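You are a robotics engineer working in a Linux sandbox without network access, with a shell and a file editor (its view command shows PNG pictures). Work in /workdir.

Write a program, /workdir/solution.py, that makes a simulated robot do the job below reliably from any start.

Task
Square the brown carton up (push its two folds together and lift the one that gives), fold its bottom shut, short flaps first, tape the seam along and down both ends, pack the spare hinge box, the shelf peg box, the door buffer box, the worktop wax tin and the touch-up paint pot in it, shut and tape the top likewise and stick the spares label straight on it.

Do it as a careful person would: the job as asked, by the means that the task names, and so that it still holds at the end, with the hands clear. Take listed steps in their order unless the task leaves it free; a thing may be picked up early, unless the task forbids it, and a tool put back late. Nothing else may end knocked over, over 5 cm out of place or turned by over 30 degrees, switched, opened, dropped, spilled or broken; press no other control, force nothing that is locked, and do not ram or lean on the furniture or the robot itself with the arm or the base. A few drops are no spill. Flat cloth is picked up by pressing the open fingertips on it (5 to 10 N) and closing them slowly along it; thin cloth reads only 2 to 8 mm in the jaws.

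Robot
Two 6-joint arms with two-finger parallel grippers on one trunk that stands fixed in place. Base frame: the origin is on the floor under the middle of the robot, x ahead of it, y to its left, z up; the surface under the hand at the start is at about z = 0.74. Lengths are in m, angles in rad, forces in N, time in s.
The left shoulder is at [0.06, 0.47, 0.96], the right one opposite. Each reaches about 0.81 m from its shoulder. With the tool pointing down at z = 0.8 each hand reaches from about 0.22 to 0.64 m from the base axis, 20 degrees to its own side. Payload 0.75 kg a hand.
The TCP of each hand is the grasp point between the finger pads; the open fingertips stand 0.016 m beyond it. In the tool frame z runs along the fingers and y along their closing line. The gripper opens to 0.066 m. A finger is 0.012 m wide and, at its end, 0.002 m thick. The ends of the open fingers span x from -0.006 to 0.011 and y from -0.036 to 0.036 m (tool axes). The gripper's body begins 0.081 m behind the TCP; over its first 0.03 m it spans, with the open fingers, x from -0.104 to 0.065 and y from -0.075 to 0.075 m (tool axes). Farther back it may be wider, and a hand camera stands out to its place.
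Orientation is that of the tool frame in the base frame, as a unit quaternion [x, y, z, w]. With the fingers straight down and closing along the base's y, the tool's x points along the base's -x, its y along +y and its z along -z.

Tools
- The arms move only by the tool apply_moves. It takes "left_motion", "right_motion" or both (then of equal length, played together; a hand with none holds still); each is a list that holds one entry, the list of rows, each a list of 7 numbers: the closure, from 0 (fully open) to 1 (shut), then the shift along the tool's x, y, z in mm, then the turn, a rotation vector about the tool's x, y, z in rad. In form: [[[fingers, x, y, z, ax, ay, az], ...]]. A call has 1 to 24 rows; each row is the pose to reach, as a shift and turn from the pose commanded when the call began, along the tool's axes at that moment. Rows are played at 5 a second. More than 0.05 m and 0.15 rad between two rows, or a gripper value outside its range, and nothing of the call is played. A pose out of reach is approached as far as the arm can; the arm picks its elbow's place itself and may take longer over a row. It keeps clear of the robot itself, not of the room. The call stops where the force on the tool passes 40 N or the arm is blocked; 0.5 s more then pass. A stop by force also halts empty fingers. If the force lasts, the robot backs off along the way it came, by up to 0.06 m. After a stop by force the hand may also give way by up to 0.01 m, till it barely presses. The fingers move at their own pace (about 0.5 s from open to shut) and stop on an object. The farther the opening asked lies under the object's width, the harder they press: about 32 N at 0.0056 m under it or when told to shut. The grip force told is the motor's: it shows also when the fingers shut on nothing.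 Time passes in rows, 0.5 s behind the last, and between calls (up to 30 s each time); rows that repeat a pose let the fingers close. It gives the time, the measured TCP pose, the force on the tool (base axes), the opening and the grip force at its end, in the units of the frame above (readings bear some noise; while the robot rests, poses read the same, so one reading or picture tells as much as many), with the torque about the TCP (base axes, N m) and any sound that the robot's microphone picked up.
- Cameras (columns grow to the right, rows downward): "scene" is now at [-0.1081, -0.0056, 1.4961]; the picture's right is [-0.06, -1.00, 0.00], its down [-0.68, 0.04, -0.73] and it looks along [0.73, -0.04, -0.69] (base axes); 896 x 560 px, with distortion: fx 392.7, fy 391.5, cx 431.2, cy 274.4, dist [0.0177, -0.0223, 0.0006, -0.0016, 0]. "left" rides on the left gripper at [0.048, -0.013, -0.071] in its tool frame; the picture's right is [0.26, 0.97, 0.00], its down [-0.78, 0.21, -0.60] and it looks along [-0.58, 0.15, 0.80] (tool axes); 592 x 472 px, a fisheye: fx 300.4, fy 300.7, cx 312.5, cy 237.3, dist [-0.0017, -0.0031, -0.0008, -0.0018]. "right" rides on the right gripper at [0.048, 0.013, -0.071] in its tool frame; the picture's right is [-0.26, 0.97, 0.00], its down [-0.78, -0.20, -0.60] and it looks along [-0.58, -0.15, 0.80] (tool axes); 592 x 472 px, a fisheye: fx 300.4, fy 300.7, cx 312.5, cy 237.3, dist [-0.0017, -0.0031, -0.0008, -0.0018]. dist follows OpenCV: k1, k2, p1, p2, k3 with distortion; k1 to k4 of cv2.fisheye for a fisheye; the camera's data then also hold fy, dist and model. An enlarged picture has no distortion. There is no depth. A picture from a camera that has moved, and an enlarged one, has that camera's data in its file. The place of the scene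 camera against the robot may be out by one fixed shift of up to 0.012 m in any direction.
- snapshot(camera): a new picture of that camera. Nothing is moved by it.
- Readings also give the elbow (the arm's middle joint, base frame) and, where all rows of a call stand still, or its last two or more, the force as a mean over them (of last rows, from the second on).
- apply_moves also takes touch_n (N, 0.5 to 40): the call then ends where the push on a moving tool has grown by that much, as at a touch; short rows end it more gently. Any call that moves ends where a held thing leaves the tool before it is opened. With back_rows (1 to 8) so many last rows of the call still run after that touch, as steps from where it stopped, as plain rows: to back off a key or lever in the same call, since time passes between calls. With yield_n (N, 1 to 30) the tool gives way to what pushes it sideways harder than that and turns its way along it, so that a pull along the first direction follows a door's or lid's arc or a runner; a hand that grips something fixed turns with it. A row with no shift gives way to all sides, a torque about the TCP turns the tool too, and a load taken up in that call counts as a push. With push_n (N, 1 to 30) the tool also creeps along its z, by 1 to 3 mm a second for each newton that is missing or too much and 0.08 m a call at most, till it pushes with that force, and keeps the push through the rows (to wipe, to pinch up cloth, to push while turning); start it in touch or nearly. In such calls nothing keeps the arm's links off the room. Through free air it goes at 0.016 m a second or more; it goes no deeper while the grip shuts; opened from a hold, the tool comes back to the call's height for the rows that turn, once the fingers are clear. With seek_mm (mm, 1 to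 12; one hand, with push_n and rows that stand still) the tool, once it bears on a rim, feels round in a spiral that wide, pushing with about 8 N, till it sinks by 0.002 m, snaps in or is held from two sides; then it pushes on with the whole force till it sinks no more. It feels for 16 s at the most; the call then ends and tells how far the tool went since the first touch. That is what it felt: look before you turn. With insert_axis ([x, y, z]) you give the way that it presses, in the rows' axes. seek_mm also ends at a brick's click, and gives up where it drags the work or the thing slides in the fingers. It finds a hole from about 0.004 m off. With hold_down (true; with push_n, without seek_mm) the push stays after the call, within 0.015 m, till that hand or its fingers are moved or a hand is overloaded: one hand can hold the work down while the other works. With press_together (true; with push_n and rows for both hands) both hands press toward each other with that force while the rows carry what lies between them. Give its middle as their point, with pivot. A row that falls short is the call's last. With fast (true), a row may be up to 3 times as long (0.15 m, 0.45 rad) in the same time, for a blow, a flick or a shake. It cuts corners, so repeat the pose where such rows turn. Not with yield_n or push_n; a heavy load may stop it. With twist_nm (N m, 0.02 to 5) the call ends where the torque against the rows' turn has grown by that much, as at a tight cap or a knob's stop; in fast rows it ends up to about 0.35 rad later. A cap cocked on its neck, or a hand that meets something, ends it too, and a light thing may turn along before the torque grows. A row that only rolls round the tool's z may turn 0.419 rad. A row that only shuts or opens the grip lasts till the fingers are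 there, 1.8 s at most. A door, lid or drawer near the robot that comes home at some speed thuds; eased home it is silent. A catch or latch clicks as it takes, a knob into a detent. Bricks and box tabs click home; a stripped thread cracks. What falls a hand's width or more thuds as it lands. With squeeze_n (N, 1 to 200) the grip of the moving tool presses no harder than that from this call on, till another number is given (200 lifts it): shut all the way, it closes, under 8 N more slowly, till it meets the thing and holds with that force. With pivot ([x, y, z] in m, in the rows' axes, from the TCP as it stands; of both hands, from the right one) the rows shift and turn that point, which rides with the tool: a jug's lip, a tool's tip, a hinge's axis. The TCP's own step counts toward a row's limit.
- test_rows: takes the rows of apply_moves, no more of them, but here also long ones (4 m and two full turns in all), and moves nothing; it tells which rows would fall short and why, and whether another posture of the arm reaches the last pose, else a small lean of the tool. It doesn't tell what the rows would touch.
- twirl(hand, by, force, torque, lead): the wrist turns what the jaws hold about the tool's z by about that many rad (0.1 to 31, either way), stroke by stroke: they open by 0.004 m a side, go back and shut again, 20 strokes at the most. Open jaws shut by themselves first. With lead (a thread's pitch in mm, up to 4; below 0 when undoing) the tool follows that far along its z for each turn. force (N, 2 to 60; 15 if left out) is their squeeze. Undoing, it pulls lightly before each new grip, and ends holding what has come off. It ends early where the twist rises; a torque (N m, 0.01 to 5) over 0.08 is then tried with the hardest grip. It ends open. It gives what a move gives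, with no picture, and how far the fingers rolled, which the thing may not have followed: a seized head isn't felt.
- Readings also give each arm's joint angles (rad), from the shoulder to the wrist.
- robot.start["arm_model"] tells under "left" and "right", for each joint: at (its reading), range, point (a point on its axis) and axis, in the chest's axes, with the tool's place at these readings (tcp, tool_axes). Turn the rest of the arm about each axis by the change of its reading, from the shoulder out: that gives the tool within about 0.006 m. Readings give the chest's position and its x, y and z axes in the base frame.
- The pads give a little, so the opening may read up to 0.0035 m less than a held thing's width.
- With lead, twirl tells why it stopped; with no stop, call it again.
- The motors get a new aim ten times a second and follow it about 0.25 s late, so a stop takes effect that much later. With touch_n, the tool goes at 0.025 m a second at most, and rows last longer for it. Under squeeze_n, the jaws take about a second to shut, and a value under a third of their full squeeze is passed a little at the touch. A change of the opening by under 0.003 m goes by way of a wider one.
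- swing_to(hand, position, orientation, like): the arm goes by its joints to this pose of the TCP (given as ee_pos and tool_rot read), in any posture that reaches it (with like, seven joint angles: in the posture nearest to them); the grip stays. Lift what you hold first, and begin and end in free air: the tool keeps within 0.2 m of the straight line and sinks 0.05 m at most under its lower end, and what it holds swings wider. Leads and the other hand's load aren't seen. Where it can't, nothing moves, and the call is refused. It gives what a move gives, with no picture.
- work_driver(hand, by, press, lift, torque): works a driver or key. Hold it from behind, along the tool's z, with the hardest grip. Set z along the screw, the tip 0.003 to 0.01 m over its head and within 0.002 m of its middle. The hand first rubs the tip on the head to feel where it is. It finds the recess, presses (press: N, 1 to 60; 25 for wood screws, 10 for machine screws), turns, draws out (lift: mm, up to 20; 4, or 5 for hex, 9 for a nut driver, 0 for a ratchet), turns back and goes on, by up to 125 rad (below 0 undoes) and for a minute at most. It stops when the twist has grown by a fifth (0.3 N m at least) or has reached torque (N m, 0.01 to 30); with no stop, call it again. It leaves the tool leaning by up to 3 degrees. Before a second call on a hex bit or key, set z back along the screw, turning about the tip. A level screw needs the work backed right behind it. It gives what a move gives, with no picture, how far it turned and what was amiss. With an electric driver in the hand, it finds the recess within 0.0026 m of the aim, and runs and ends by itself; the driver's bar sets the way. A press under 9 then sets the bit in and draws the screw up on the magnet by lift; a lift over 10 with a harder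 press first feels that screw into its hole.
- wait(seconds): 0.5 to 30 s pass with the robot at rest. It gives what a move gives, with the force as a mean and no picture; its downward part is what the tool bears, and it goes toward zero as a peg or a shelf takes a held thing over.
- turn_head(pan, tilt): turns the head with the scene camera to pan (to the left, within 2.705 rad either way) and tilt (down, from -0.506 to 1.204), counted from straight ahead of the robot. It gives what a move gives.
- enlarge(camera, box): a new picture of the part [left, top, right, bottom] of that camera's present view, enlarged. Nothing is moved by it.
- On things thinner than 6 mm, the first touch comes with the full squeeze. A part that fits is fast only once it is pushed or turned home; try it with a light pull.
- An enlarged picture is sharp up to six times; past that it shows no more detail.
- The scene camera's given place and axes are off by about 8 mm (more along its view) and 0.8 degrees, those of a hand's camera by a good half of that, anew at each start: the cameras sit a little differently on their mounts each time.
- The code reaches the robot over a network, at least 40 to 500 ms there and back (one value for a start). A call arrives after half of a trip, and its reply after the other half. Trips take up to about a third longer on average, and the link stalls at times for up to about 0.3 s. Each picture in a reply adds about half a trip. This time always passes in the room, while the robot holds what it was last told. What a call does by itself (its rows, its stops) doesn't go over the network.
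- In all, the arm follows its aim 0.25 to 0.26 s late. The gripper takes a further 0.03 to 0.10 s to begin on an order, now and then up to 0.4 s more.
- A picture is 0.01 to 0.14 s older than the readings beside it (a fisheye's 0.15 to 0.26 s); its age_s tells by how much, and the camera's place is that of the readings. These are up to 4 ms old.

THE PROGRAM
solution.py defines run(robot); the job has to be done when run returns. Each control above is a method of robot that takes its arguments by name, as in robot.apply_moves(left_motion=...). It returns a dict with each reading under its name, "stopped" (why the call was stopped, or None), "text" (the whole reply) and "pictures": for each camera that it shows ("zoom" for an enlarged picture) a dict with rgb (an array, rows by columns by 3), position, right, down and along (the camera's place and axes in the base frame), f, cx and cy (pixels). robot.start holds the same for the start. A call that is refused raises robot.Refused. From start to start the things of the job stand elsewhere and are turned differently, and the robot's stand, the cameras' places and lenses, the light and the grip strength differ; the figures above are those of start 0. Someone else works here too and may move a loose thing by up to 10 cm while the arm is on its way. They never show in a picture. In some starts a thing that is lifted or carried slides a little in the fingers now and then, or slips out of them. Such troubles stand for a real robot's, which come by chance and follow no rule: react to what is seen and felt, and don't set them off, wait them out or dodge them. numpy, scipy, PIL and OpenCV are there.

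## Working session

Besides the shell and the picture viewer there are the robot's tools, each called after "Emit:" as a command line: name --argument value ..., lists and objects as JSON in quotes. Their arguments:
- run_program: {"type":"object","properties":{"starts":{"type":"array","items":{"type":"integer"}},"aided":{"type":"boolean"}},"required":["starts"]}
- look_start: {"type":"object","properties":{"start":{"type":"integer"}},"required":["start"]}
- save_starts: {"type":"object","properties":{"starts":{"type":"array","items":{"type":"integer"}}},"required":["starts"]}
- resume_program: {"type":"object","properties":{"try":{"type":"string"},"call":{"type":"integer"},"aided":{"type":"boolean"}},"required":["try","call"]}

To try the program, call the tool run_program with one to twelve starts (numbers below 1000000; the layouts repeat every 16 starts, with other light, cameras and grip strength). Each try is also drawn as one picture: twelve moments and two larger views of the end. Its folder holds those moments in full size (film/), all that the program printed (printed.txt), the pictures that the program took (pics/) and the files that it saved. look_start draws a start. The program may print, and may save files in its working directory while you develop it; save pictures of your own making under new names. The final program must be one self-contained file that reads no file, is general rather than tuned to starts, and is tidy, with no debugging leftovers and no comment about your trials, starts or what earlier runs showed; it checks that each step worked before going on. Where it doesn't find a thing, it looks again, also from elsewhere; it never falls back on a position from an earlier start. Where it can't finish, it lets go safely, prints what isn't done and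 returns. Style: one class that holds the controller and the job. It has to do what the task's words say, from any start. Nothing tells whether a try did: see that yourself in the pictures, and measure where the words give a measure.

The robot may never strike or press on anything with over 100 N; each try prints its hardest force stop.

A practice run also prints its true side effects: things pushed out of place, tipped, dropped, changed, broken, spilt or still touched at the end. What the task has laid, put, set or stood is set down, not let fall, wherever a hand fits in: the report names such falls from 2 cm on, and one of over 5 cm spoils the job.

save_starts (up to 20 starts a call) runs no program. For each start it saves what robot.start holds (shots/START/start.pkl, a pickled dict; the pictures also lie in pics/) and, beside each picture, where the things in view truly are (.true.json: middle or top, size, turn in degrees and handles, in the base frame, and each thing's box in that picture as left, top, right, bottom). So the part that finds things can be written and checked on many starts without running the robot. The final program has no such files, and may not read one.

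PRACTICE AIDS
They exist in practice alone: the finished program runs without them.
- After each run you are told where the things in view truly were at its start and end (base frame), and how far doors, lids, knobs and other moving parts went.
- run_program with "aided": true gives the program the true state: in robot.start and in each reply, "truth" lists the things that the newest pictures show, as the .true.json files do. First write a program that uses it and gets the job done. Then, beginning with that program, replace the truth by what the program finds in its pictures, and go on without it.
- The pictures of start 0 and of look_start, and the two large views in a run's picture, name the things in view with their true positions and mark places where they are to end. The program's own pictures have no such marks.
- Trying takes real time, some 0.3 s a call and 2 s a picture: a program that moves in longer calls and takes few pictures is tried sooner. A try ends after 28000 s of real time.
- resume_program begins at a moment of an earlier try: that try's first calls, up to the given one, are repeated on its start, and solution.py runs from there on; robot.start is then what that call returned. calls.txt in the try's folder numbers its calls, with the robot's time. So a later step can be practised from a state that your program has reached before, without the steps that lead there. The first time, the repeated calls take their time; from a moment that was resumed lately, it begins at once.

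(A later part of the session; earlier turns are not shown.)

Emit:
run_program --starts '[0]' --aided true

```text
start 0: the program ran to its end; ended at 12 s after 12 calls; force stops 0; side effects: none; picture: runs/002_start0/film.png
truly, at the start (base frame, m): brown carton middle [0.421, -0.212, 0.742], turned -76.0 degrees; spare hinge box middle [0.295, 0.156, 0.757], turned -90.0 degrees; brown carton inside top [0.378, -0.223, 0.828], turned -76.0 degrees; shelf peg box middle [0.295, 0.047, 0.753], turned -54.0 degrees; door buffer box middle [0.447, 0.244, 0.755], turned 159.0 degrees; worktop wax tin middle [0.436, -0.006, 0.753], turned -93.0 degrees; touch-up paint pot middle [0.519, -0.026, 0.765], turned 159.0 degrees; spares label middle [0.45, 0.124, 0.815], turned -86.0 degrees; label feeder middle [0.476, 0.126, 0.777], turned -86.0 degrees; brown carton left bottom flap middle [0.325, -0.199, 0.749], turned to 0.0 degrees (shut 90.0, open 0.0); brown carton front bottom flap middle [0.33, -0.234, 0.742], turned to 0.0 degrees (shut 90.0, open 0.0); brown carton left wall middle [0.413, -0.178, 0.749], turned to 2.0 degrees (shut 90.0, open 0.0); brown carton back bottom flap middle [0.371, -0.399, 0.752], turned to 0.0 degrees (shut 90.0, open 0.0); brown carton back wall middle [0.462, -0.377, 0.752], turned to 178.0 degrees (shut 90.0, open 0.0); brown carton left top flap middle [0.5, -0.156, 0.749], turned to 0.0 degrees (shut 90.0, open 0.0); brown carton front top flap middle [0.512, -0.189, 0.742], turned to 0.0 degrees (shut 90.0, open 0.0)
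truly, at the end (base frame, m): brown carton middle [0.421, -0.212, 0.742], turned -76.0 degrees; spare hinge box middle [0.295, 0.156, 0.757], turned -90.0 degrees; brown carton inside top [0.378, -0.223, 0.828], turned -76.0 degrees; shelf peg box middle [0.295, 0.047, 0.753], turned -54.0 degrees; door buffer box middle [0.447, 0.244, 0.755], turned 159.0 degrees; worktop wax tin middle [0.436, -0.006, 0.753], turned -93.0 degrees; touch-up paint pot middle [0.519, -0.026, 0.765], turned 159.0 degrees; spares label middle [0.45, 0.124, 0.815], turned -86.0 degrees; blue tape gun middle [0.482, -0.564, 0.769], turned 14.0 degrees; brown carton back bottom flap middle [0.371, -0.399, 0.752], turned to 0.0 degrees (shut 90.0, open 0.0)
truly, parts that move: brown carton left bottom flap turns from 90 (shut) to 0 (open) degrees: 0 at the start, 0 to 0 on the way, 0 at the end; brown carton front bottom flap turns from 90 (shut) to 0 (open) degrees: 0 at the start, 0 to 0 on the way, 0 at the end; brown carton left wall turns from 90 (shut) to 0 (open) degrees: 2 at the start, 2 to 2 on the way, 2 at the end; brown carton back bottom flap turns from 90 (shut) to 0 (open) degrees: 0 at the start, 0 to 0 on the way, 0 at the end; brown carton back wall turns from 90 (shut) to 0 (open) degrees: 178 at the start, 178 to 178 on the way, 178 at the end; brown carton left top flap turns from 90 (shut) to 0 (open) degrees: 0 at the start, 0 to 0 on the way, 0 at the end; brown carton front top flap turns from 90 (shut) to 0 (open) degrees: 0 at the start, 0 to 0 on the way, 0 at the end; brown carton back top flap turns from 90 (shut) to 0 (open) degrees: 0 at the start, 0 to 0 on the way, 0 at the end
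1.0, -0.001, -0.009]
left_ft_force: [3.0, -0.2, 1.3]
left_moment: [0.01, 0.0, 0.04]
left_finger_gap: 0.0662
left_finger_force: 0.1
left_joint angles: [-0.098, -0.199, 0.0, 1.676, 0.0, 1.684, -0.099]
left_elbow: [0.0595, 0.4724, 1.2644]
right_ee_pos: [0.3028, -0.6498, 1.0945]
right_tool_rot: [-0.001, 1.0, 0.004, -0.008]
right_ft_force: [2.4, -1.5, 1.3]
right_moment: [-0.05, -0.01, -0.03]
right_finger_gap: 0.0657
right_finger_force: 0.0
right_joint angles: [-0.637, -0.173, 0.0, 1.648, -0.002, 1.684, -0.639]
right_elbow: [0.0652, -0.4724, 1.2651]
chest position: [-0.0001, -0.0001, 0.9601]
chest axes: [[1.0, 0.0, 0.0], [0.0, 1.0, 0.0], [0.0, 0.0, 1.0]]
head pan, tilt: [-0.058, 0.756] []
taken
4.01 times; it has an f, cx and cy of its own {'position': array([-0.1081, -0.0056,  1.4961]), 'right': array([-0.0571, -0.9984,  0.    ]), 'down': array([-0.6846,  0.0391, -0.7279]), 'along': array([ 0.7267, -0.0415, -0.6857]), 'f': 1575.0, 'cx': -8.5, 'cy': 540.5, 'age_s': 0.03, 'rgb': (563, 896, 3)}
clock: 11.8
left_ee_pos: [0.3517, 0.4989, 1.0945]
left_tool_rot: [0.001, 1.0, -0.001, -0.01]
left_ft_force: [1.8, -0.2, 0.4]
left_moment: [0.0, 0.0, 0.04]
left_finger_gap: 0.0662
left_finger_force: 0.0
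left_joint angles: [-0.098, -0.201, 0.0, 1.677, 0.0, 1.684, -0.099]
left_elbow: [0.0584, 0.4692, 1.265]
right_ee_pos: [0.3025, -0.6502, 1.0858]
right_tool_rot: [-0.002, 1.0, 0.005, -0.008]
right_ft_force: [2.6, -0.2, 2.1]
right_moment: [0.01, 0.01, -0.04]
right_finger_gap: 0.0657
right_finger_force: 0.1
right_joint angles: [-0.637, -0.175, 0.0, 1.679, -0.003, 1.656, -0.642]
right_elbow: [0.065, -0.475, 1.2667]
right joints allow a turn about the tool's z of: [3.665, -2.269]
chest position: [-0.0001, -0.0001, 0.9601]
chest axes: [[1.0, 0.0, 0.0], [0.0, 1.0, 0.0], [0.0, 0.0, 1.0]]
head pan, tilt: [-0.058, 0.756] [] ['stopped', 'text', 'clock', 'left_ee_pos', 'left_tool_rot', 'left_ft_force', 'left_moment', 'left_finger_gap', 'left_finger_force', 'left_joint angles', 'left_elbow', 'right_ee_pos', 'right_tool_rot', 'right_ft_force', 'right_moment', 'right_finger_gap', 'right_finger_force', 'right_joint angles', 'right_elbow', "right joints allow a turn about the tool's z of", 'chest position', 'chest axes', 'head pan, tilt', 'truth', 'pictures']
right hand would fall short: row 2 (row 2: joint 2 at its end (1 is at the shoulder); short by 0.665 m and 0.0 rad; no clear posture reaches the last pose from here) ['stopped', 'text', 'right hand would fall short', 'truth', 'pictures']
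```

```bash
cd /workdir; ls -R runs/002_start0 | head -60; head -5 runs/002_start0/printed.txt; cat runs/002_start0/calls.txt
```

```text
runs/002_start0:
calls.txt
film
film.png
pics
printed.txt
solution.py

runs/002_start0/film:
00_0s.png
01_0s.png
02_5s.png
03_5s.png
04_5s.png
05_5s.png
06_11s.png
07_11s.png
08_11s.png
09_11s.png
10_12s.png
11_12s.png

runs/002_start0/pics:
000_left.json
000_left.png
000_right.json
000_right.png
000_scene.json
000_scene.png
003_scene.json
003_scene.png
004_zoom.json
004_zoom.png
005_zoom.json
005_zoom.png
006_zoom.json
006_zoom.png
007_zoom.json
007_zoom.png
008_zoom.json
008_zoom.png
009_zoom.json
009_zoom.png
010_zoom.json
010_zoom.png
/workdir/runs/002_start0 ['.link', 'solution.py', 'printed.txt', 'pics'] 3.13.15 (main, Aug  5 2026, 12:25:43) [GCC 15.3.0]
['Refused', 'start']
clock: 2.2
left_ee_pos: [0.353, 0.4986, 1.0952]
left_tool_rot: [0.001, 1.0, -0.001, -0.008]
1 2.2 s swing_to
2 4.8 s swing_to
3 5.3 s snapshot
4 6.1 s enlarge
5 6.8 s enlarge
6 7.5 s enlarge
7 8.2 s enlarge
8 8.9 s enlarge
9 9.7 s enlarge
10 10.4 s enlarge
11 11.8 s apply_moves
12 12.3 s test_rows
```

View /workdir/runs/002_start0/pics/004_zoom.png

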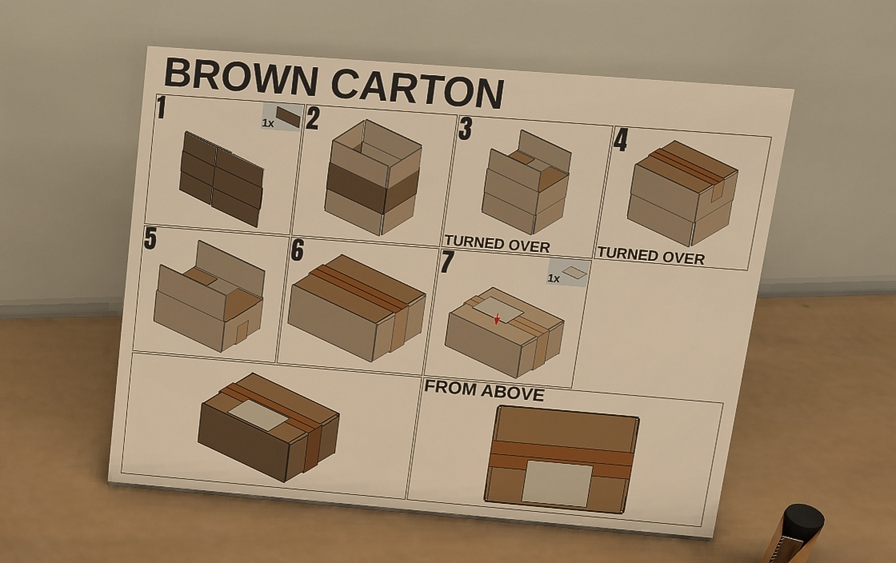

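View /workdir/runs/002_start0/pics/005_zoom.png

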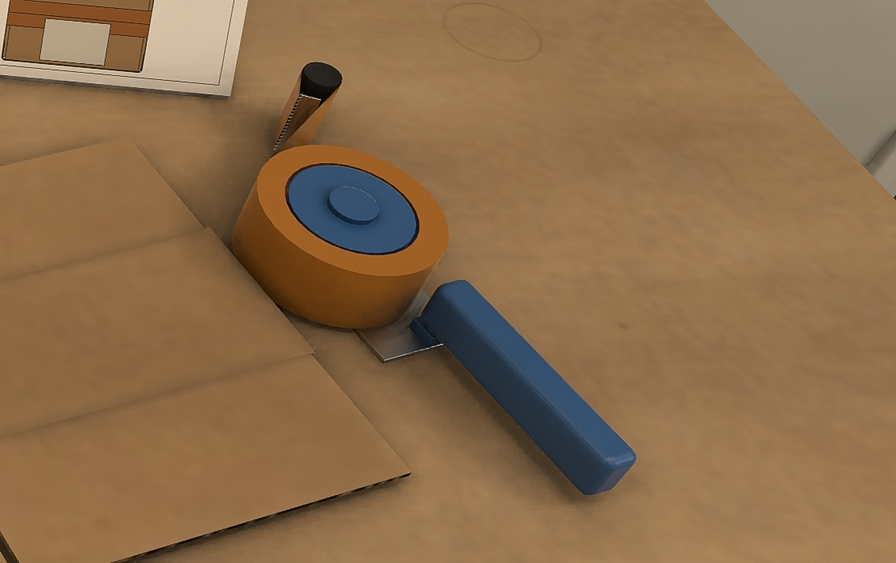

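View /workdir/runs/002_start0/pics/006_zoom.png

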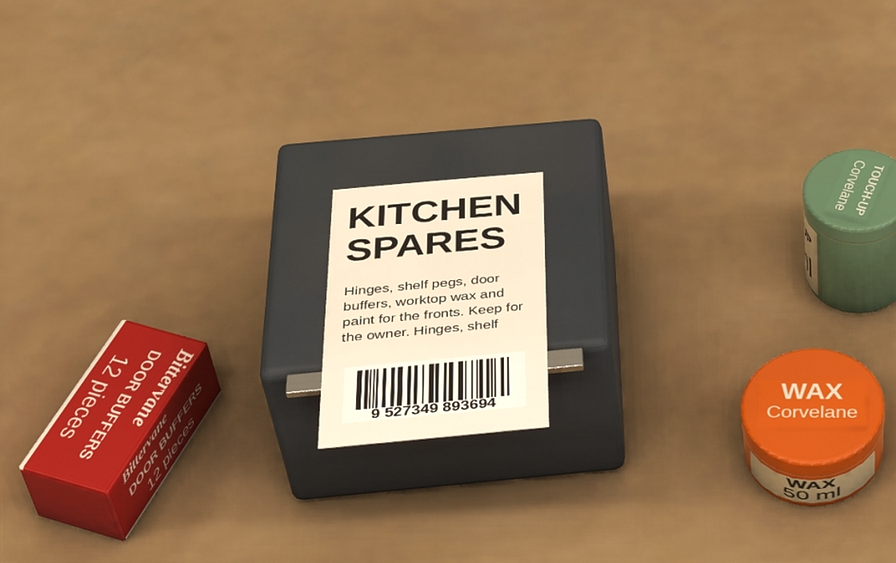

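View /workdir/runs/002_start0/pics/007_zoom.png

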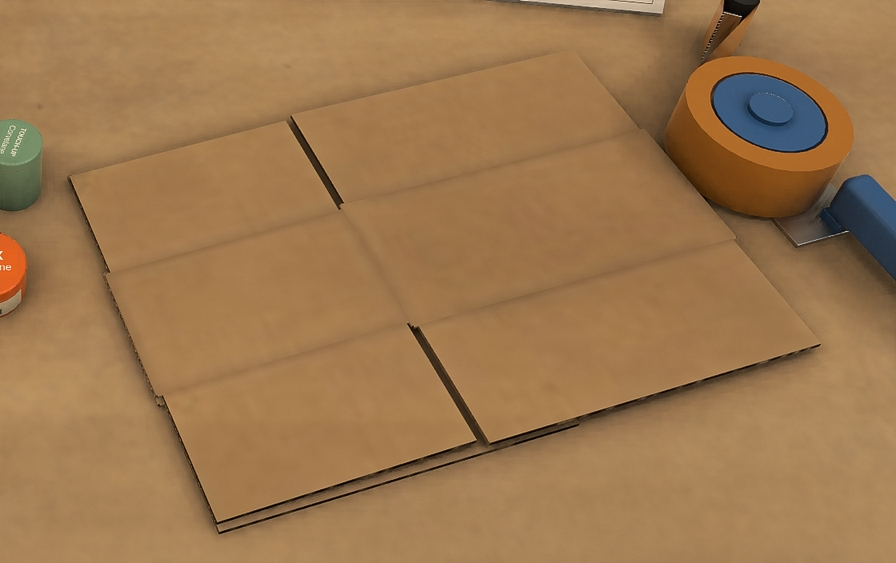

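View /workdir/runs/002_start0/film.png

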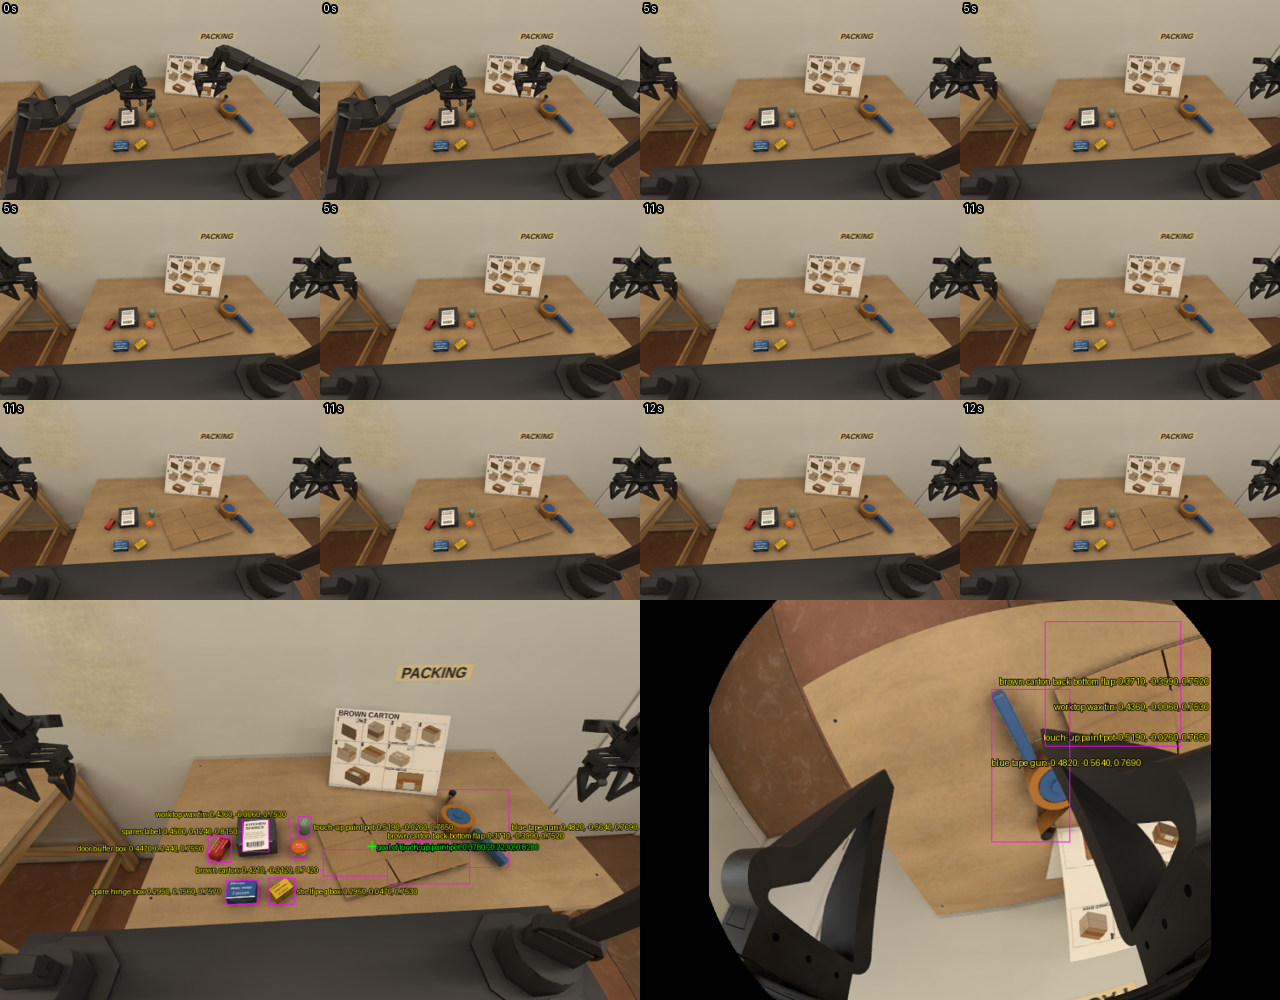

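```bash
cd /workdir; mkdir -p dev; cat > dev/kin.py <<'EOF'
import numpy as np
from scipy.spatial.transform import Rotation as Rot
SH={'left':np.array([0.06,0.47,0.96]),'right':np.array([0.06,-0.47,0.96])}
LO=np.array([-3.05433,-1.81514,0.03491,-3.05433,-1.8326,-3.05433]); HI=np.array([3.05433,1.22173,3.10669,3.05433,2.19911,3.05433])
L1=np.hypot(.3,.06); A1=np.arctan2(.06,.3); L2=.3; L3=.2
def Rx(a): c,s=np.cos(a),np.sin(a); return np.array([[1,0,0],[0,c,-s],[0,s,c]])
def Ry(a): c,s=np.cos(a),np.sin(a); return np.array([[c,0,s],[0,1,0],[-s,0,c]])
def Rz(a): c,s=np.cos(a),np.sin(a); return np.array([[c,-s,0],[s,c,0],[0,0,1]])
TOOL=Ry(np.pi/2)
def q6(hand,j):
    q=np.array([j[0],j[1],j[3],j[4],j[5],j[6]],float)
    if hand=='left': q[[0,3,5]]*=-1
    return q
def q7(hand,q):
    q=np.array(q,float)
    if hand=='left': q[[0,3,5]]*=-1
    return [q[0],q[1],0.,q[2],q[3],q[4],q[5]]
def fk(hand,q,pts=False):
    R=Rz(q[0])@Ry(q[1]); e=SH[hand]+R@[.06,0,.3]
    R=R@Ry(q[2]-np.pi/2); w=e+R@[.3,0,0]
    R=R@Rx(q[3])@Ry(q[4])@Rx(q[5]); T=np.eye(4); T[:3,:3]=R@TOOL; T[:3,3]=w+R@[L3,0,0]
    return (T,e,w) if pts else T
def ik(hand,T):
    """both wrist solutions (elbow up)"""
    w=T[:3,3]-L3*T[:3,2]-SH[hand]; r=np.hypot(w[0],w[1]); d=np.linalg.norm(w)
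    if d>L1+L2-1e-4 or d<0.05: return []
    q0=np.arctan2(w[1],w[0]); up=np.arctan2(r,w[2])-np.arccos((L1*L1+d*d-L2*L2)/(2*L1*d))
    q1=up-A1; q2=np.pi-np.arccos((L1*L1+L2*L2-d*d)/(2*L1*L2))+A1
    M=(Rz(q0)@Ry(q1+q2-np.pi/2)).T@T[:3,:3]@TOOL.T
    out=[]
    for s in (1,-1):
        b=s*np.arccos(np.clip(M[0,0],-1,1))
        out.append(np.array([q0,q1,q2,np.arctan2(s*M[1,0],-s*M[2,0]),b,np.arctan2(s*M[0,1],s*M[0,2])]))
    return out
def margin(q): return min((q-LO).min(),(HI-q).min())
if __name__=='__main__':
    import pickle
    for s in range(4):
        d=pickle.load(open(f'/workdir/shots/{s}/start.pkl','rb'))
        for h in SH:
            q=q6(h,d[h+'_joint angles']); T=fk(h,q)
            print(np.round(T[:3,3]-d[h+'_ee_pos'],4), np.round((Rot.from_matrix(T[:3,:3])*Rot.from_quat(d[h+'_tool_rot']).inv()).as_rotvec(),3), np.round(ik(h,T)[0]-q,4))
EOF
python3 dev/kin.py
```

```text
[-0.0001 -0.0006 -0.0009] [-0.     0.001 -0.001] [ 0. -0.  0. -0.  0.  0.]
[ 0.0001  0.0005 -0.    ] [-0.     0.001  0.001] [ 0.  0. -0.  0.  0.  0.]
[-0.0005 -0.0008 -0.0001] [-0.001  0.001 -0.002] [ 0.  0. -0. -0.  0.  0.]
[-0.0006  0.0007 -0.0006] [0.001 0.002 0.002] [ 0.  0. -0.  0.  0. -0.]
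[ 0.0002 -0.0001 -0.0005] [-0.001  0.001  0.001] [-0.  0. -0. -0.  0. -0.]
[-0.      0.0005 -0.0005] [0.001 0.001 0.001] [ 0.  0. -0.  0.  0.  0.]
[ 0.0003 -0.0001 -0.0004] [ 0.001 -0.     0.   ] [ 0. -0.  0.  0.  0.  0.]
[ 0.0004  0.0003 -0.0009] [-0.     0.     0.001] [ 0. -0.  0. -0. -0.  0.]
```

```bash
cd /workdir; cat > dev/base.py <<'EOF'
import numpy as np, os, sys, time, pickle, glob, json
from scipy.spatial.transform import Rotation as Rot
import cv2
from kin import *
np.set_printoptions(precision=4, suppress=True, linewidth=160)
def unit(v): v=np.asarray(v,float); return v/np.linalg.norm(v)
def pose(p,R):
    T=np.eye(4); T[:3,:3]=R; T[:3,3]=p; return T
def frame(p,z,y=None,x=None):
    z=unit(z)
    if y is not None:
        y=np.asarray(y,float); y=unit(y-z*(y@z)); x=np.cross(y,z)
    else:
        x=np.asarray(x,float); x=unit(x-z*(x@z)); y=np.cross(z,x)
    return pose(p,np.column_stack([x,y,z]))
def shift(T,d):
    T=T.copy(); T[:3,3]+=d; return T
def along(T,d):
    return shift(T,T[:3,:3]@np.asarray(d,float))
def turned(T,axis,ang,about=None):
    R=Rot.from_rotvec(unit(axis)*ang).as_matrix(); c=T[:3,3] if about is None else np.asarray(about)
    return pose(c+R@(T[:3,3]-c),R@T[:3,:3])
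def between(A,B,t):
    rv=Rot.from_matrix(B[:3,:3]@A[:3,:3].T).as_rotvec()
    return pose(A[:3,3]*(1-t)+B[:3,3]*t,Rot.from_rotvec(rv*t).as_matrix()@A[:3,:3])
def apart(A,B):
    return np.linalg.norm(A[:3,3]-B[:3,3]), Rot.from_matrix(B[:3,:3]@A[:3,:3].T).magnitude()
def down(p,yaw=0.): return pose(p,Rz(yaw)@np.diag([-1.,1,-1]))
D=np.radians
HANDS=('left','right')
class Base:
    def __init__(s,robot):
        s.robot=robot; s.r=robot.start; s.n=0; s.t0=time.time()
        s.st={}
        s.cmd={h:s.at(h) for h in HANDS}; s.grip={h:0. for h in HANDS}
        if s.r.get('clock',0)>0 or 'left_ee_pos' not in s.r: s.load()
    def key(s): return '%.1f_%s_%s'%(s.r['clock'],s.r['left_ee_pos'],s.r['right_ee_pos'])
    def load(s):
        k=s.key()
        for f in sorted(glob.glob('/workdir/runs/*/state.pkl'),key=os.path.getmtime,reverse=True):
            found=None
            with open(f,'rb') as fh:
                while True:
                    try: kk,v=pickle.load(fh)
                    except Exception: break
                    if kk==k: found=v
            if found is not None:
                s.cmd,s.grip,s.st=pickle.loads(found); print('state from',f); return
        print('NO STATE')
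    def save(s):
        with open('state.pkl','ab') as f: pickle.dump((s.key(),pickle.dumps((s.cmd,s.grip,s.st))),f)
    def call(s,name,**kw):
        s.save()
        r=getattr(s.robot,name)(**kw); s.n+=1
        if 'left_ee_pos' in r: s.r=r
        return r
    def at(s,h): return pose(s.r[h+'_ee_pos'],Rot.from_quat(s.r[h+'_tool_rot']).as_matrix())
    def q(s,h): return q6(h,s.r[h+'_joint angles'])
    def force(s,h): return np.array(s.r[h+'_ft_force'])
    def gap(s,h): return s.r[h+'_finger_gap']
    def show(s,tag='',hands=HANDS):
        o=f'[{s.n} t={s.r["clock"]}] {tag}'
        for h in hands:
            e=s.at(h)[:3,3]-s.cmd[h][:3,3]
            o+=f' | {h[0]} {s.at(h)[:3,3].round(3)} err {(e*1000).round(0)} {np.degrees(apart(s.at(h),s.cmd[h])[1]):.1f}d F{s.force(h)} gap {s.gap(h)}'
        if s.r.get('stopped'): o+=' STOP '+str(s.r['stopped'])
        for l in s.r['text'].split('\n'):
            if not l.startswith(('clock','left_','right_','chest','head pan','left joints','right joints')): o+=' // '+l
        print(o)
    def swing(s,h,T,like=None):
        if like is None:
            sol=[q for q in ik(h,T) if margin(q)>0]
            if sol: like=min(sol,key=lambda q:np.abs(q-s.q(h)).sum())
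        kw={} if like is None else {'like':[float(v) for v in q7(h,like)]}
        s.call('swing_to',hand=h,position=T[:3,3].tolist(),orientation=Rot.from_matrix(T[:3,:3]).as_quat().tolist(),**kw)
        s.cmd[h]=T.copy(); s.save()
    def go(s,left=None,right=None,step=0.04,turn=0.14,gl=None,gr=None,hold=0,**kw):
        """left/right: a pose or list of poses (equal length when both)"""
        P={h:([p] if isinstance(p,np.ndarray) else list(p)) for h,p in zip(HANDS,(left,right)) if p is not None}
        for h,g in zip(HANDS,(gl,gr)):
            if g is not None:
                s.grip[h]=g
                if h not in P: P[h]=[s.cmd[h]]
        n=max(len(p) for p in P.values())
        for h in P: P[h]=P[h]+[P[h][-1]]*(n-len(P[h]))
        rows={h:[] for h in P}; last={h:s.cmd[h] for h in P}
        for i in range(n):
            k=1
            for h in P:
                d,a=apart(last[h],P[h][i]); k=max(k,int(np.ceil(d/step-1e-6)),int(np.ceil(a/turn-1e-6)))
            for h in P:
                rows[h]+=[between(last[h],P[h][i],(j+1)/k) for j in range(k)]; last[h]=P[h][i]
        for h in P: rows[h]+=[rows[h][-1]]*hold
        N=len(next(iter(rows.values())))
        for a in range(0,N,24):
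            args={}
            for h in P:
                inv=np.linalg.inv(s.cmd[h]); L=[]
                for T in rows[h][a:a+24]:
                    d=inv@T; L.append([float(s.grip[h]),*(d[:3,3]*1000).tolist(),*Rot.from_matrix(d[:3,:3]).as_rotvec().tolist()])
                args[h+'_motion']=[L]
            err={h:s.at(h)[:3,3]-s.cmd[h][:3,3] for h in P}
            r=s.call('apply_moves',**args,**kw)
            if r['stopped']:
                for h in P: s.cmd[h]=s.at(h)
                s.save(); return False
            for h in P: s.cmd[h]=rows[h][a:a+24][-1]
            s.save()
        return True
    def mv(s,h,T,g=None,**kw):
        return s.go(**{h:T,'g'+h[0]:g},**kw)
    def snap(s,cam='scene',tag=''):
        r=s.call('snapshot',camera=cam); s.truth={t['name']:t for t in r.get('truth',[])} if isinstance(r.get('truth'),list) else r.get('truth')
        return r['pictures'][cam]
    def zoom(s,cam,box):
        r=s.call('enlarge',camera=cam,box=[int(b) for b in box]); s.truth={t['name']:t for t in r.get('truth',[])} if isinstance(r.get('truth'),list) else r.get('truth')
        return r['pictures']['zoom']
def project(pic,P):
    P=np.atleast_2d(P)-pic['position']; c=np.stack([P@pic['right'],P@pic['down'],P@pic['along']],-1)
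    m=pic.get('model'); fy=pic.get('fy',pic['f'])
    if m=='fisheye':
        r=np.hypot(c[...,0],c[...,1])+1e-12; th=np.arctan2(r,c[...,2]); k=pic['dist']
        td=th*(1+k[0]*th**2+k[1]*th**4+k[2]*th**6+k[3]*th**8); x=c[...,0]*td/r; y=c[...,1]*td/r
    else:
        x=c[...,0]/c[...,2]; y=c[...,1]/c[...,2]
        if m=='radial':
            k1,k2,p1,p2,k3=pic['dist']; r2=x*x+y*y; f=1+k1*r2+k2*r2**2+k3*r2**3
            x,y=x*f+2*p1*x*y+p2*(r2+2*x*x),y*f+p1*(r2+2*y*y)+2*p2*x*y
    return np.stack([x*pic['f']+pic['cx'],y*fy+pic['cy']],-1)
def rays(pic,uv):
    uv=np.atleast_2d(np.asarray(uv,float)); m=pic.get('model'); fy=pic.get('fy',pic['f'])
    x=(uv[:,0]-pic['cx'])/pic['f']; y=(uv[:,1]-pic['cy'])/fy
    if m=='fisheye':
        td=np.hypot(x,y)+1e-12; th=td.copy(); k=pic['dist']
        for _ in range(8): th=td/(1+k[0]*th**2+k[1]*th**4+k[2]*th**6+k[3]*th**8)
        c=np.stack([x/td*np.sin(th),y/td*np.sin(th),np.cos(th)],-1)
    else:
        if m=='radial':
            u=cv2.undistortPoints(np.stack([x,y],-1)[:,None],np.eye(3),np.array(pic['dist'],float))[:,0]; x,y=u[:,0],u[:,1]
        c=np.stack([x,y,np.ones_like(x)],-1)
    d=c@np.array([pic['right'],pic['down'],pic['along']]); return d/np.linalg.norm(d,axis=1,keepdims=True)
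def onplane(pic,uv,z):
    d=rays(pic,uv); p=np.array(pic['position']); return p+d*((z-p[2])/d[:,2])[:,None]
def loadpic(f):
    f=f[:-4] if f.endswith('.png') else f
    p=json.load(open(f+'.json')); p={k:(np.array(v) if isinstance(v,list) else v) for k,v in p.items()}
    p['rgb']=cv2.imread(f+'.png')[...,::-1].copy(); return p
EOF
cat > dev/mont.py <<'EOF'
import sys,glob,re
from PIL import Image, ImageDraw
# mont.py run pattern(s) [cols] [width]
run=sorted(glob.glob(f'/workdir/runs/{sys.argv[1]}*'))[-1] if sys.argv[1]!='last' else sorted(glob.glob('/workdir/runs/*'),key=lambda d:int(d.split('/')[-1].split('_')[0]))[-1]
sel=sys.argv[2]; cols=int(sys.argv[3]) if len(sys.argv)>3 else 3; w=int(sys.argv[4]) if len(sys.argv)>4 else 560
fs=sorted(glob.glob(run+'/pics/*.png'),key=lambda f:int(f.split('/')[-1].split('_')[0]))
if sel=='film': fs=sorted(glob.glob(run+'/film/*.png'))
elif sel=='all': fs=[f for f in fs if not f.split('/')[-1].startswith('000')]
elif sel in('zoom','scene','left','right'): fs=[f for f in fs if sel in f.split('/')[-1] and not f.split('/')[-1].startswith('000')]
elif sel.startswith('-'): fs=fs[int(sel):]
else:
    want=set()
    for a in sel.split(','):
        if '-' in a: x,y=a.split('-'); want|=set(range(int(x),int(y)+1))
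        else: want.add(int(a))
    fs=[f for f in fs if int(f.split('/')[-1].split('_')[0]) in want]
ims=[Image.open(f).convert('RGB') for f in fs]; ims=[i.resize((w,int(i.height*w/i.width)),Image.LANCZOS) for i in ims]
h=max(i.height for i in ims); W=Image.new('RGB',(w*min(cols,len(ims)),h*((len(ims)+cols-1)//cols)))
for k,(i,f) in enumerate(zip(ims,fs)):
    ImageDraw.Draw(i).text((3,3),f.split('/')[-1][:-4],fill=(255,255,0),stroke_width=1,stroke_fill=(0,0,0)); W.paste(i,((k%cols)*w,(k//cols)*h))
W.save('/workdir/tmp/m.png'); print(run,len(ims),W.size)
EOF
cat > solution.py <<'EOF'
import sys; sys.path.insert(0,'/workdir/dev')
from base import *
def run(robot):
    s=Base(robot)
    print(type(robot.start['truth']))
    s.swing('left',down([0.35,0.5,1.1]))
    G=np.array([0.482,-0.564,0.769]); u=np.array([np.cos(D(14)),np.sin(D(14)),0]); v=np.array([-u[1],u[0],0])
    def view(cam_at,target,yaw):
        # put the camera at cam_at looking at target
        a=unit(np.array(target)-cam_at)
        ca=unit([-0.58,-0.15,0.80]); 
        best=None
        z=np.array([0,0,1.])
        for roll in np.arange(0,6.28,0.1):
            R0=Rot.align_vectors([a],[ca])[0]; R=(Rot.from_rotvec(a*roll)*R0).as_matrix()
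            T=pose(cam_at-R@np.array([0.048,0.013,-0.071]),R)
            for q in ik('right',T):
                sc=min(margin(q),0.5)+T[2,3]*3-0.1*np.abs(q-s.q('right')).sum()
                if margin(q)>0.05 and (best is None or sc>best[0]): best=(sc,T,q)
        return best
    nose=G+0.1*u
    for cam,tg in [(G+[0.0,0,0.22],G),(nose+[0.0,0,0.16],nose),(nose-0.13*v+[0,0,0.11],nose),(nose+0.13*v+[0,0,0.11],nose),(G+0.13*v+[0,0,0.13],G),(G-0.13*v+[0,0,0.13],G)]:
        b=view(cam,tg,0)
        if b is None: print('none'); continue
        print(b[1])
        s.mv('right',shift(s.cmd['right'],[0,0,0.08]))
        s.swing('right',shift(b[1],[0,0,0.08]),b[2]); s.mv('right',b[1]); s.show()
        s.snap('right'); 
        print(s.truth.get('blue tape gun'))
        s.zoom('right',[180,130,440,340])
    print(time.time()-s.t0)
EOF
```

```text
(no output)
```

Emit:
run_program --starts '[0]' --aided true

```text
start 0: the program ran to its end; ended at 41 s after 31 calls; force stops 0; side effects: none; picture: runs/003_start0/film.png
truly, at the start (base frame, m): brown carton middle [0.421, -0.212, 0.742], turned -76.0 degrees; spare hinge box middle [0.295, 0.156, 0.757], turned -90.0 degrees; brown carton inside top [0.378, -0.223, 0.828], turned -76.0 degrees; shelf peg box middle [0.295, 0.047, 0.753], turned -54.0 degrees; door buffer box middle [0.447, 0.244, 0.755], turned 159.0 degrees; worktop wax tin middle [0.436, -0.006, 0.753], turned -93.0 degrees; touch-up paint pot middle [0.519, -0.026, 0.765], turned 159.0 degrees; spares label middle [0.45, 0.124, 0.815], turned -86.0 degrees; label feeder middle [0.476, 0.126, 0.777], turned -86.0 degrees; brown carton left bottom flap middle [0.325, -0.199, 0.749], turned to 0.0 degrees (shut 90.0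, open 0.0); brown carton front bottom flap middle [0.33, -0.234, 0.742], turned to 0.0 degrees (shut 90.0, open 0.0); brown carton left wall middle [0.413, -0.178, 0.749], turned to 2.0 degrees (shut 90.0, open 0.0); brown carton back bottom flap middle [0.371, -0.399, 0.752], turned to 0.0 degrees (shut 90.0, open 0.0); brown carton back wall middle [0.462, -0.377, 0.752], turned to 178.0 degrees (shut 90.0, open 0.0); brown carton left top flap middle [0.5, -0.156, 0.749], turned to 0.0 degrees (shut 90.0, open 0.0); brown carton front top flap middle [0.512, -0.189, 0.742], turned to 0.0 degrees (shut 90.0, open 0.0)
truly, at the end (base frame, m): brown carton middle [0.421, -0.212, 0.742], turned -76.0 degrees; spare hinge box middle [0.295, 0.156, 0.757], turned -90.0 degrees; brown carton inside top [0.378, -0.223, 0.828], turned -76.0 degrees; shelf peg box middle [0.295, 0.047, 0.753], turned -54.0 degrees; door buffer box middle [0.447, 0.244, 0.755], turned 159.0 degrees; worktop wax tin middle [0.436, -0.006, 0.753], turned -93.0 degrees; touch-up paint pot middle [0.519, -0.026, 0.765], turned 159.0 degrees; spares label middle [0.45, 0.124, 0.815], turned -86.0 degrees; blue tape gun middle [0.482, -0.564, 0.769], turned 14.0 degrees; brown carton right bottom flap middle [0.383, -0.432, 0.745], turned to -0.0 degrees (shut 90.0, open 0.0); brown carton right top flap middle [0.558, -0.389, 0.745], turned to -0.0 degrees (shut 90.0, open 0.0); brown carton back wall middle [0.462, -0.377, 0.752], turned to 178.0 degrees (shut 90.0, open 0.0); brown carton back bottom flap middle [0.371, -0.399, 0.752], turned to 0.0 degrees (shut 90.0, open 0.0); brown carton back top flap middle [0.553, -0.354, 0.752], turned to 0.0 degrees (shut 90.0, open 0.0); carton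 leaflet middle [0.801, -0.36, 0.873], turned -101.0 degrees; brown carton front bottom flap middle [0.33, -0.234, 0.742], turned to 0.0 degrees (shut 90.0, open 0.0)
truly, parts that move: brown carton left bottom flap turns from 90 (shut) to 0 (open) degrees: 0 at the start, 0 to 0 on the way, 0 at the end; brown carton front bottom flap turns from 90 (shut) to 0 (open) degrees: 0 at the start, 0 to 0 on the way, 0 at the end; brown carton left wall turns from 90 (shut) to 0 (open) degrees: 2 at the start, 2 to 2 on the way, 2 at the end; brown carton back bottom flap turns from 90 (shut) to 0 (open) degrees: 0 at the start, 0 to 0 on the way, 0 at the end; brown carton back wall turns from 90 (shut) to 0 (open) degrees: 178 at the start, 178 to 178 on the way, 178 at the end; brown carton left top flap turns from 90 (shut) to 0 (open) degrees: 0 at the start, 0 to 0 on the way, 0 at the end; brown carton front top flap turns from 90 (shut) to 0 (open) degrees: 0 at the start, 0 to 0 on the way, 0 at the end; brown carton back top flap turns from 90 (shut) to 0 (open) degrees: 0 at the start, 0 to 0 on the way, 0 at the end
, 0.798], 'handles': [[0.396, -0.603, 0.769]]}
[[ 0.0518  0.9741  0.2202  0.5795]
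 [ 0.8127 -0.1692  0.5575 -0.537 ]
 [ 0.5803  0.1501 -0.8004  0.8424]
 [ 0.      0.      0.      1.    ]]
[9 t=13.4]  | l [0.351 0.499 1.094] err [ 1. -1. -6.] 1.2d F[1.7 0.  0.3] gap 0.0662 | r [ 0.577 -0.539  0.837] err [-3. -2. -5.] 0.9d F[ 0.2 -0.7  0.4] gap 0.0657
{'name': 'blue tape gun', 'centre': [0.482, -0.564, 0.769], 'size': [0.307, 0.125, 0.058], 'yaw': 14.0, 'tilt': 0, 'foot_top_z': [0.74, 0.798], 'handles': [[0.396, -0.603, 0.769]]}
[[ 0.9046 -0.1594  0.3952  0.5972]
 [-0.3626 -0.7753  0.5171 -0.6017]
 [ 0.224  -0.6111 -0.7592  0.8223]
 [ 0.      0.      0.      1.    ]]
[14 t=19.9]  | l [0.351 0.499 1.094] err [ 1. -1. -6.] 1.2d F[1.4 0.2 1.1] gap 0.0662 | r [ 0.595 -0.599  0.819] err [-3.  3. -3.] 0.9d F[1.6 0.1 1.3] gap 0.0657
{'name': 'blue tape gun', 'centre': [0.482, -0.564, 0.769], 'size': [0.307, 0.125, 0.058], 'yaw': 14.0, 'tilt': 0, 'foot_top_z': [0.74, 0.798], 'handles': [[0.396, -0.603, 0.769]]}
[[-0.5164  0.8562  0.0169  0.5624]
 [ 0.8319  0.5062 -0.2273 -0.4763]
 [-0.2032 -0.1033 -0.9737  0.821 ]
 [ 0.      0.      0.      1.    ]]
[19 t=26.3]  | l [0.35  0.499 1.094] err [ 1. -1. -6.] 1.2d F[0.8 0.  0.5] gap 0.0662 | r [ 0.56  -0.477  0.816] err [-2. -1. -5.] 0.9d F[0.8 0.3 1.6] gap 0.0657
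{'name': 'blue tape gun', 'centre': [0.482, -0.564, 0.769], 'size': [0.307, 0.125, 0.058], 'yaw': 14.0, 'tilt': 0, 'foot_top_z': [0.74, 0.798], 'handles': [[0.396, -0.603, 0.769]]}
[[-0.6986  0.6969 -0.1621  0.4635]
 [ 0.7143  0.6662 -0.2144 -0.496 ]
 [-0.0414 -0.2656 -0.9632  0.8361]
 [ 0.      0.      0.      1.    ]]
[24 t=32.2]  | l [0.35  0.499 1.094] err [ 0. -1. -6.] 1.2d F[ 0.2 -0.4  0.3] gap 0.0662 | r [ 0.463 -0.495  0.833] err [-1.  1. -3.] 0.7d F[ 0.3 -0.2  0. ] gap 0.0657
{'name': 'blue tape gun', 'centre': [0.482, -0.564, 0.769], 'size': [0.307, 0.125, 0.058], 'yaw': 14.0, 'tilt': 0, 'foot_top_z': [0.74, 0.798], 'handles': [[0.396, -0.603, 0.769]]}
[[ 0.8559  0.2485  0.4534  0.5013]
 [-0.1122 -0.7668  0.632  -0.6299]
 [ 0.5047 -0.5919 -0.6284  0.8378]
 [ 0.      0.      0.      1.    ]]
[29 t=38.9]  | l [0.35  0.5   1.095] err [ 0. -1. -5.] 1.2d F[-0.1 -0.7  0.7] gap 0.0662 | r [ 0.501 -0.628  0.834] err [-1.  2. -3.] 0.9d F[-0.1  0.4  1.1] gap 0.0657
{'name': 'blue tape gun', 'centre': [0.482, -0.564, 0.769], 'size': [0.307, 0.125, 0.058], 'yaw': 14.0, 'tilt': 0, 'foot_top_z': [0.74, 0.798], 'handles': [[0.396, -0.603, 0.769]]}
28.948297262191772
```

```bash
cd /workdir; python3 dev/mont.py last zoom 3 600
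```

```text
/workdir/runs/003_start0 6 (1800, 1200)
```

View /workdir/tmp/m.png

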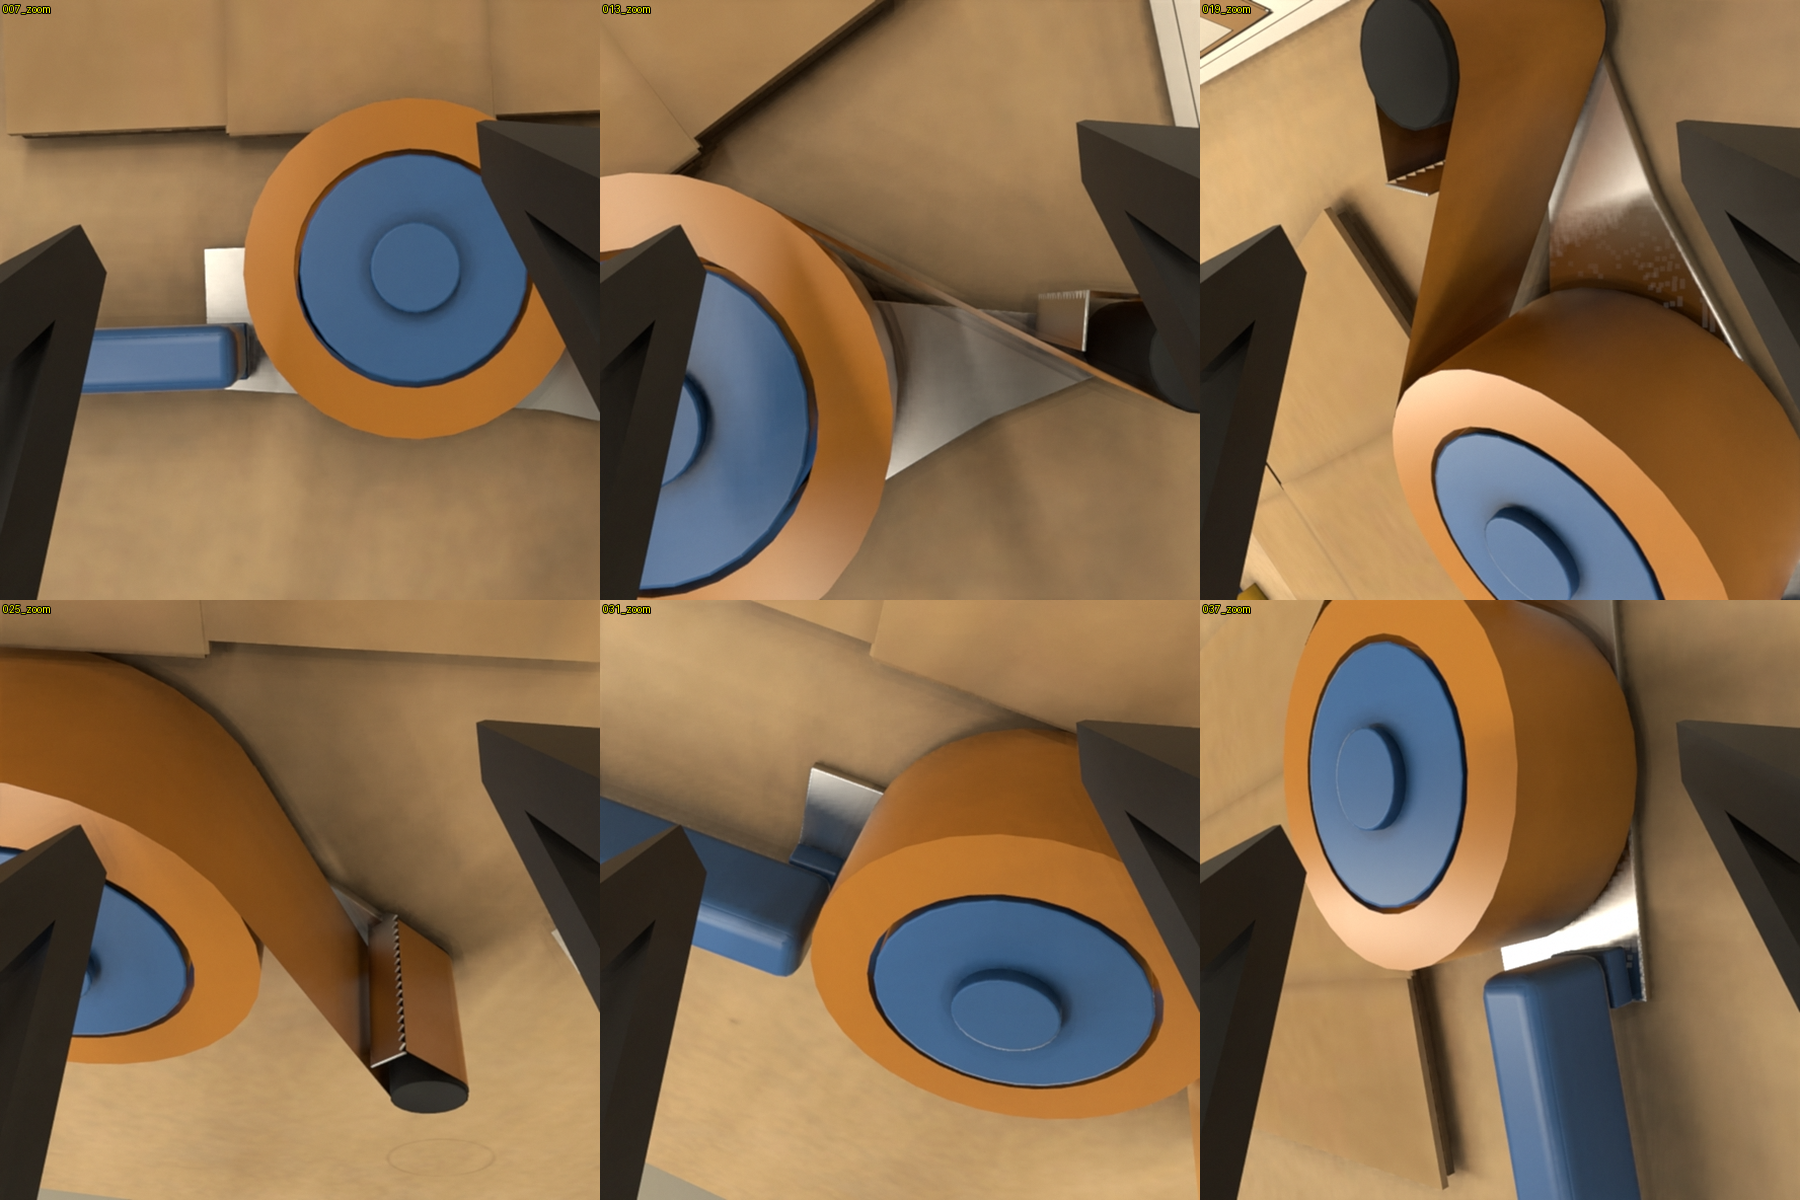

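```bash
cd /workdir; cat > dev/rect.py <<'EOF'
from base import *
def rect(pic,o,u,v,ur,vr,res=0.0005):
    a=np.arange(ur[0],ur[1],res); b=np.arange(vr[1],vr[0],-res)
    P=np.asarray(o)+a[None,:,None]*u+b[:,None,None]*v
    uv=project(pic,P.reshape(-1,3)).reshape(len(b),len(a),2).astype(np.float32)
    return cv2.remap(pic['rgb'],uv[...,0],uv[...,1],cv2.INTER_CUBIC)
def grid(im,ur,vr,res,step=0.02):
    im=im.copy()
    for a in np.arange(np.ceil(ur[0]/step)*step,ur[1],step):
        x=int(round((a-ur[0])/res)); im[::4,min(x,im.shape[1]-1)]=(0,255,0); cv2.putText(im,'%d'%round(a*1000),(x+2,10),0,0.35,(255,255,255))
    for b in np.arange(np.ceil(vr[0]/step)*step,vr[1],step):
        y=int(round((vr[1]-b)/res)); im[min(y,im.shape[0]-1),::4]=(0,255,0); cv2.putText(im,'%d'%round(b*1000),(2,y-2),0,0.35,(255,255,255))
    return im
EOF
ls runs/003_start0/pics | grep png | tr '\n' ' '; cd dev; python3 -c "
from rect import *
G=np.array([0.482,-0.564,0]); u=np.array([np.cos(D(14)),np.sin(D(14)),0]); v=np.array([-u[1],u[0],0])
ims=[]
ur=(-.18,.18);vr=(-.08,.08);res=0.0004
for f,z in [('003_start0/pics/006_right',0.795),('002_start0/pics/005_zoom',0.795),('003_start0/pics/012_right',0.795),('003_start0/pics/012_right',0.743),('003_start0/pics/024_right',0.795),('003_start0/pics/018_right',0.795)]:
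    ims.append(grid(rect(loadpic('../runs/'+f),G+[0,0,z],u,v,ur,vr,res),ur,vr,res))
cv2.imwrite('../tmp/m.png',np.vstack([np.hstack(ims[i:i+2]) for i in (0,2,4)])[...,::-1])
"
```

```text
000_left.png 000_right.png 000_scene.png 006_right.png 007_zoom.png 012_right.png 013_zoom.png 018_right.png 019_zoom.png 024_right.png 025_zoom.png 030_right.png 031_zoom.png 036_right.png 037_zoom.png 
```

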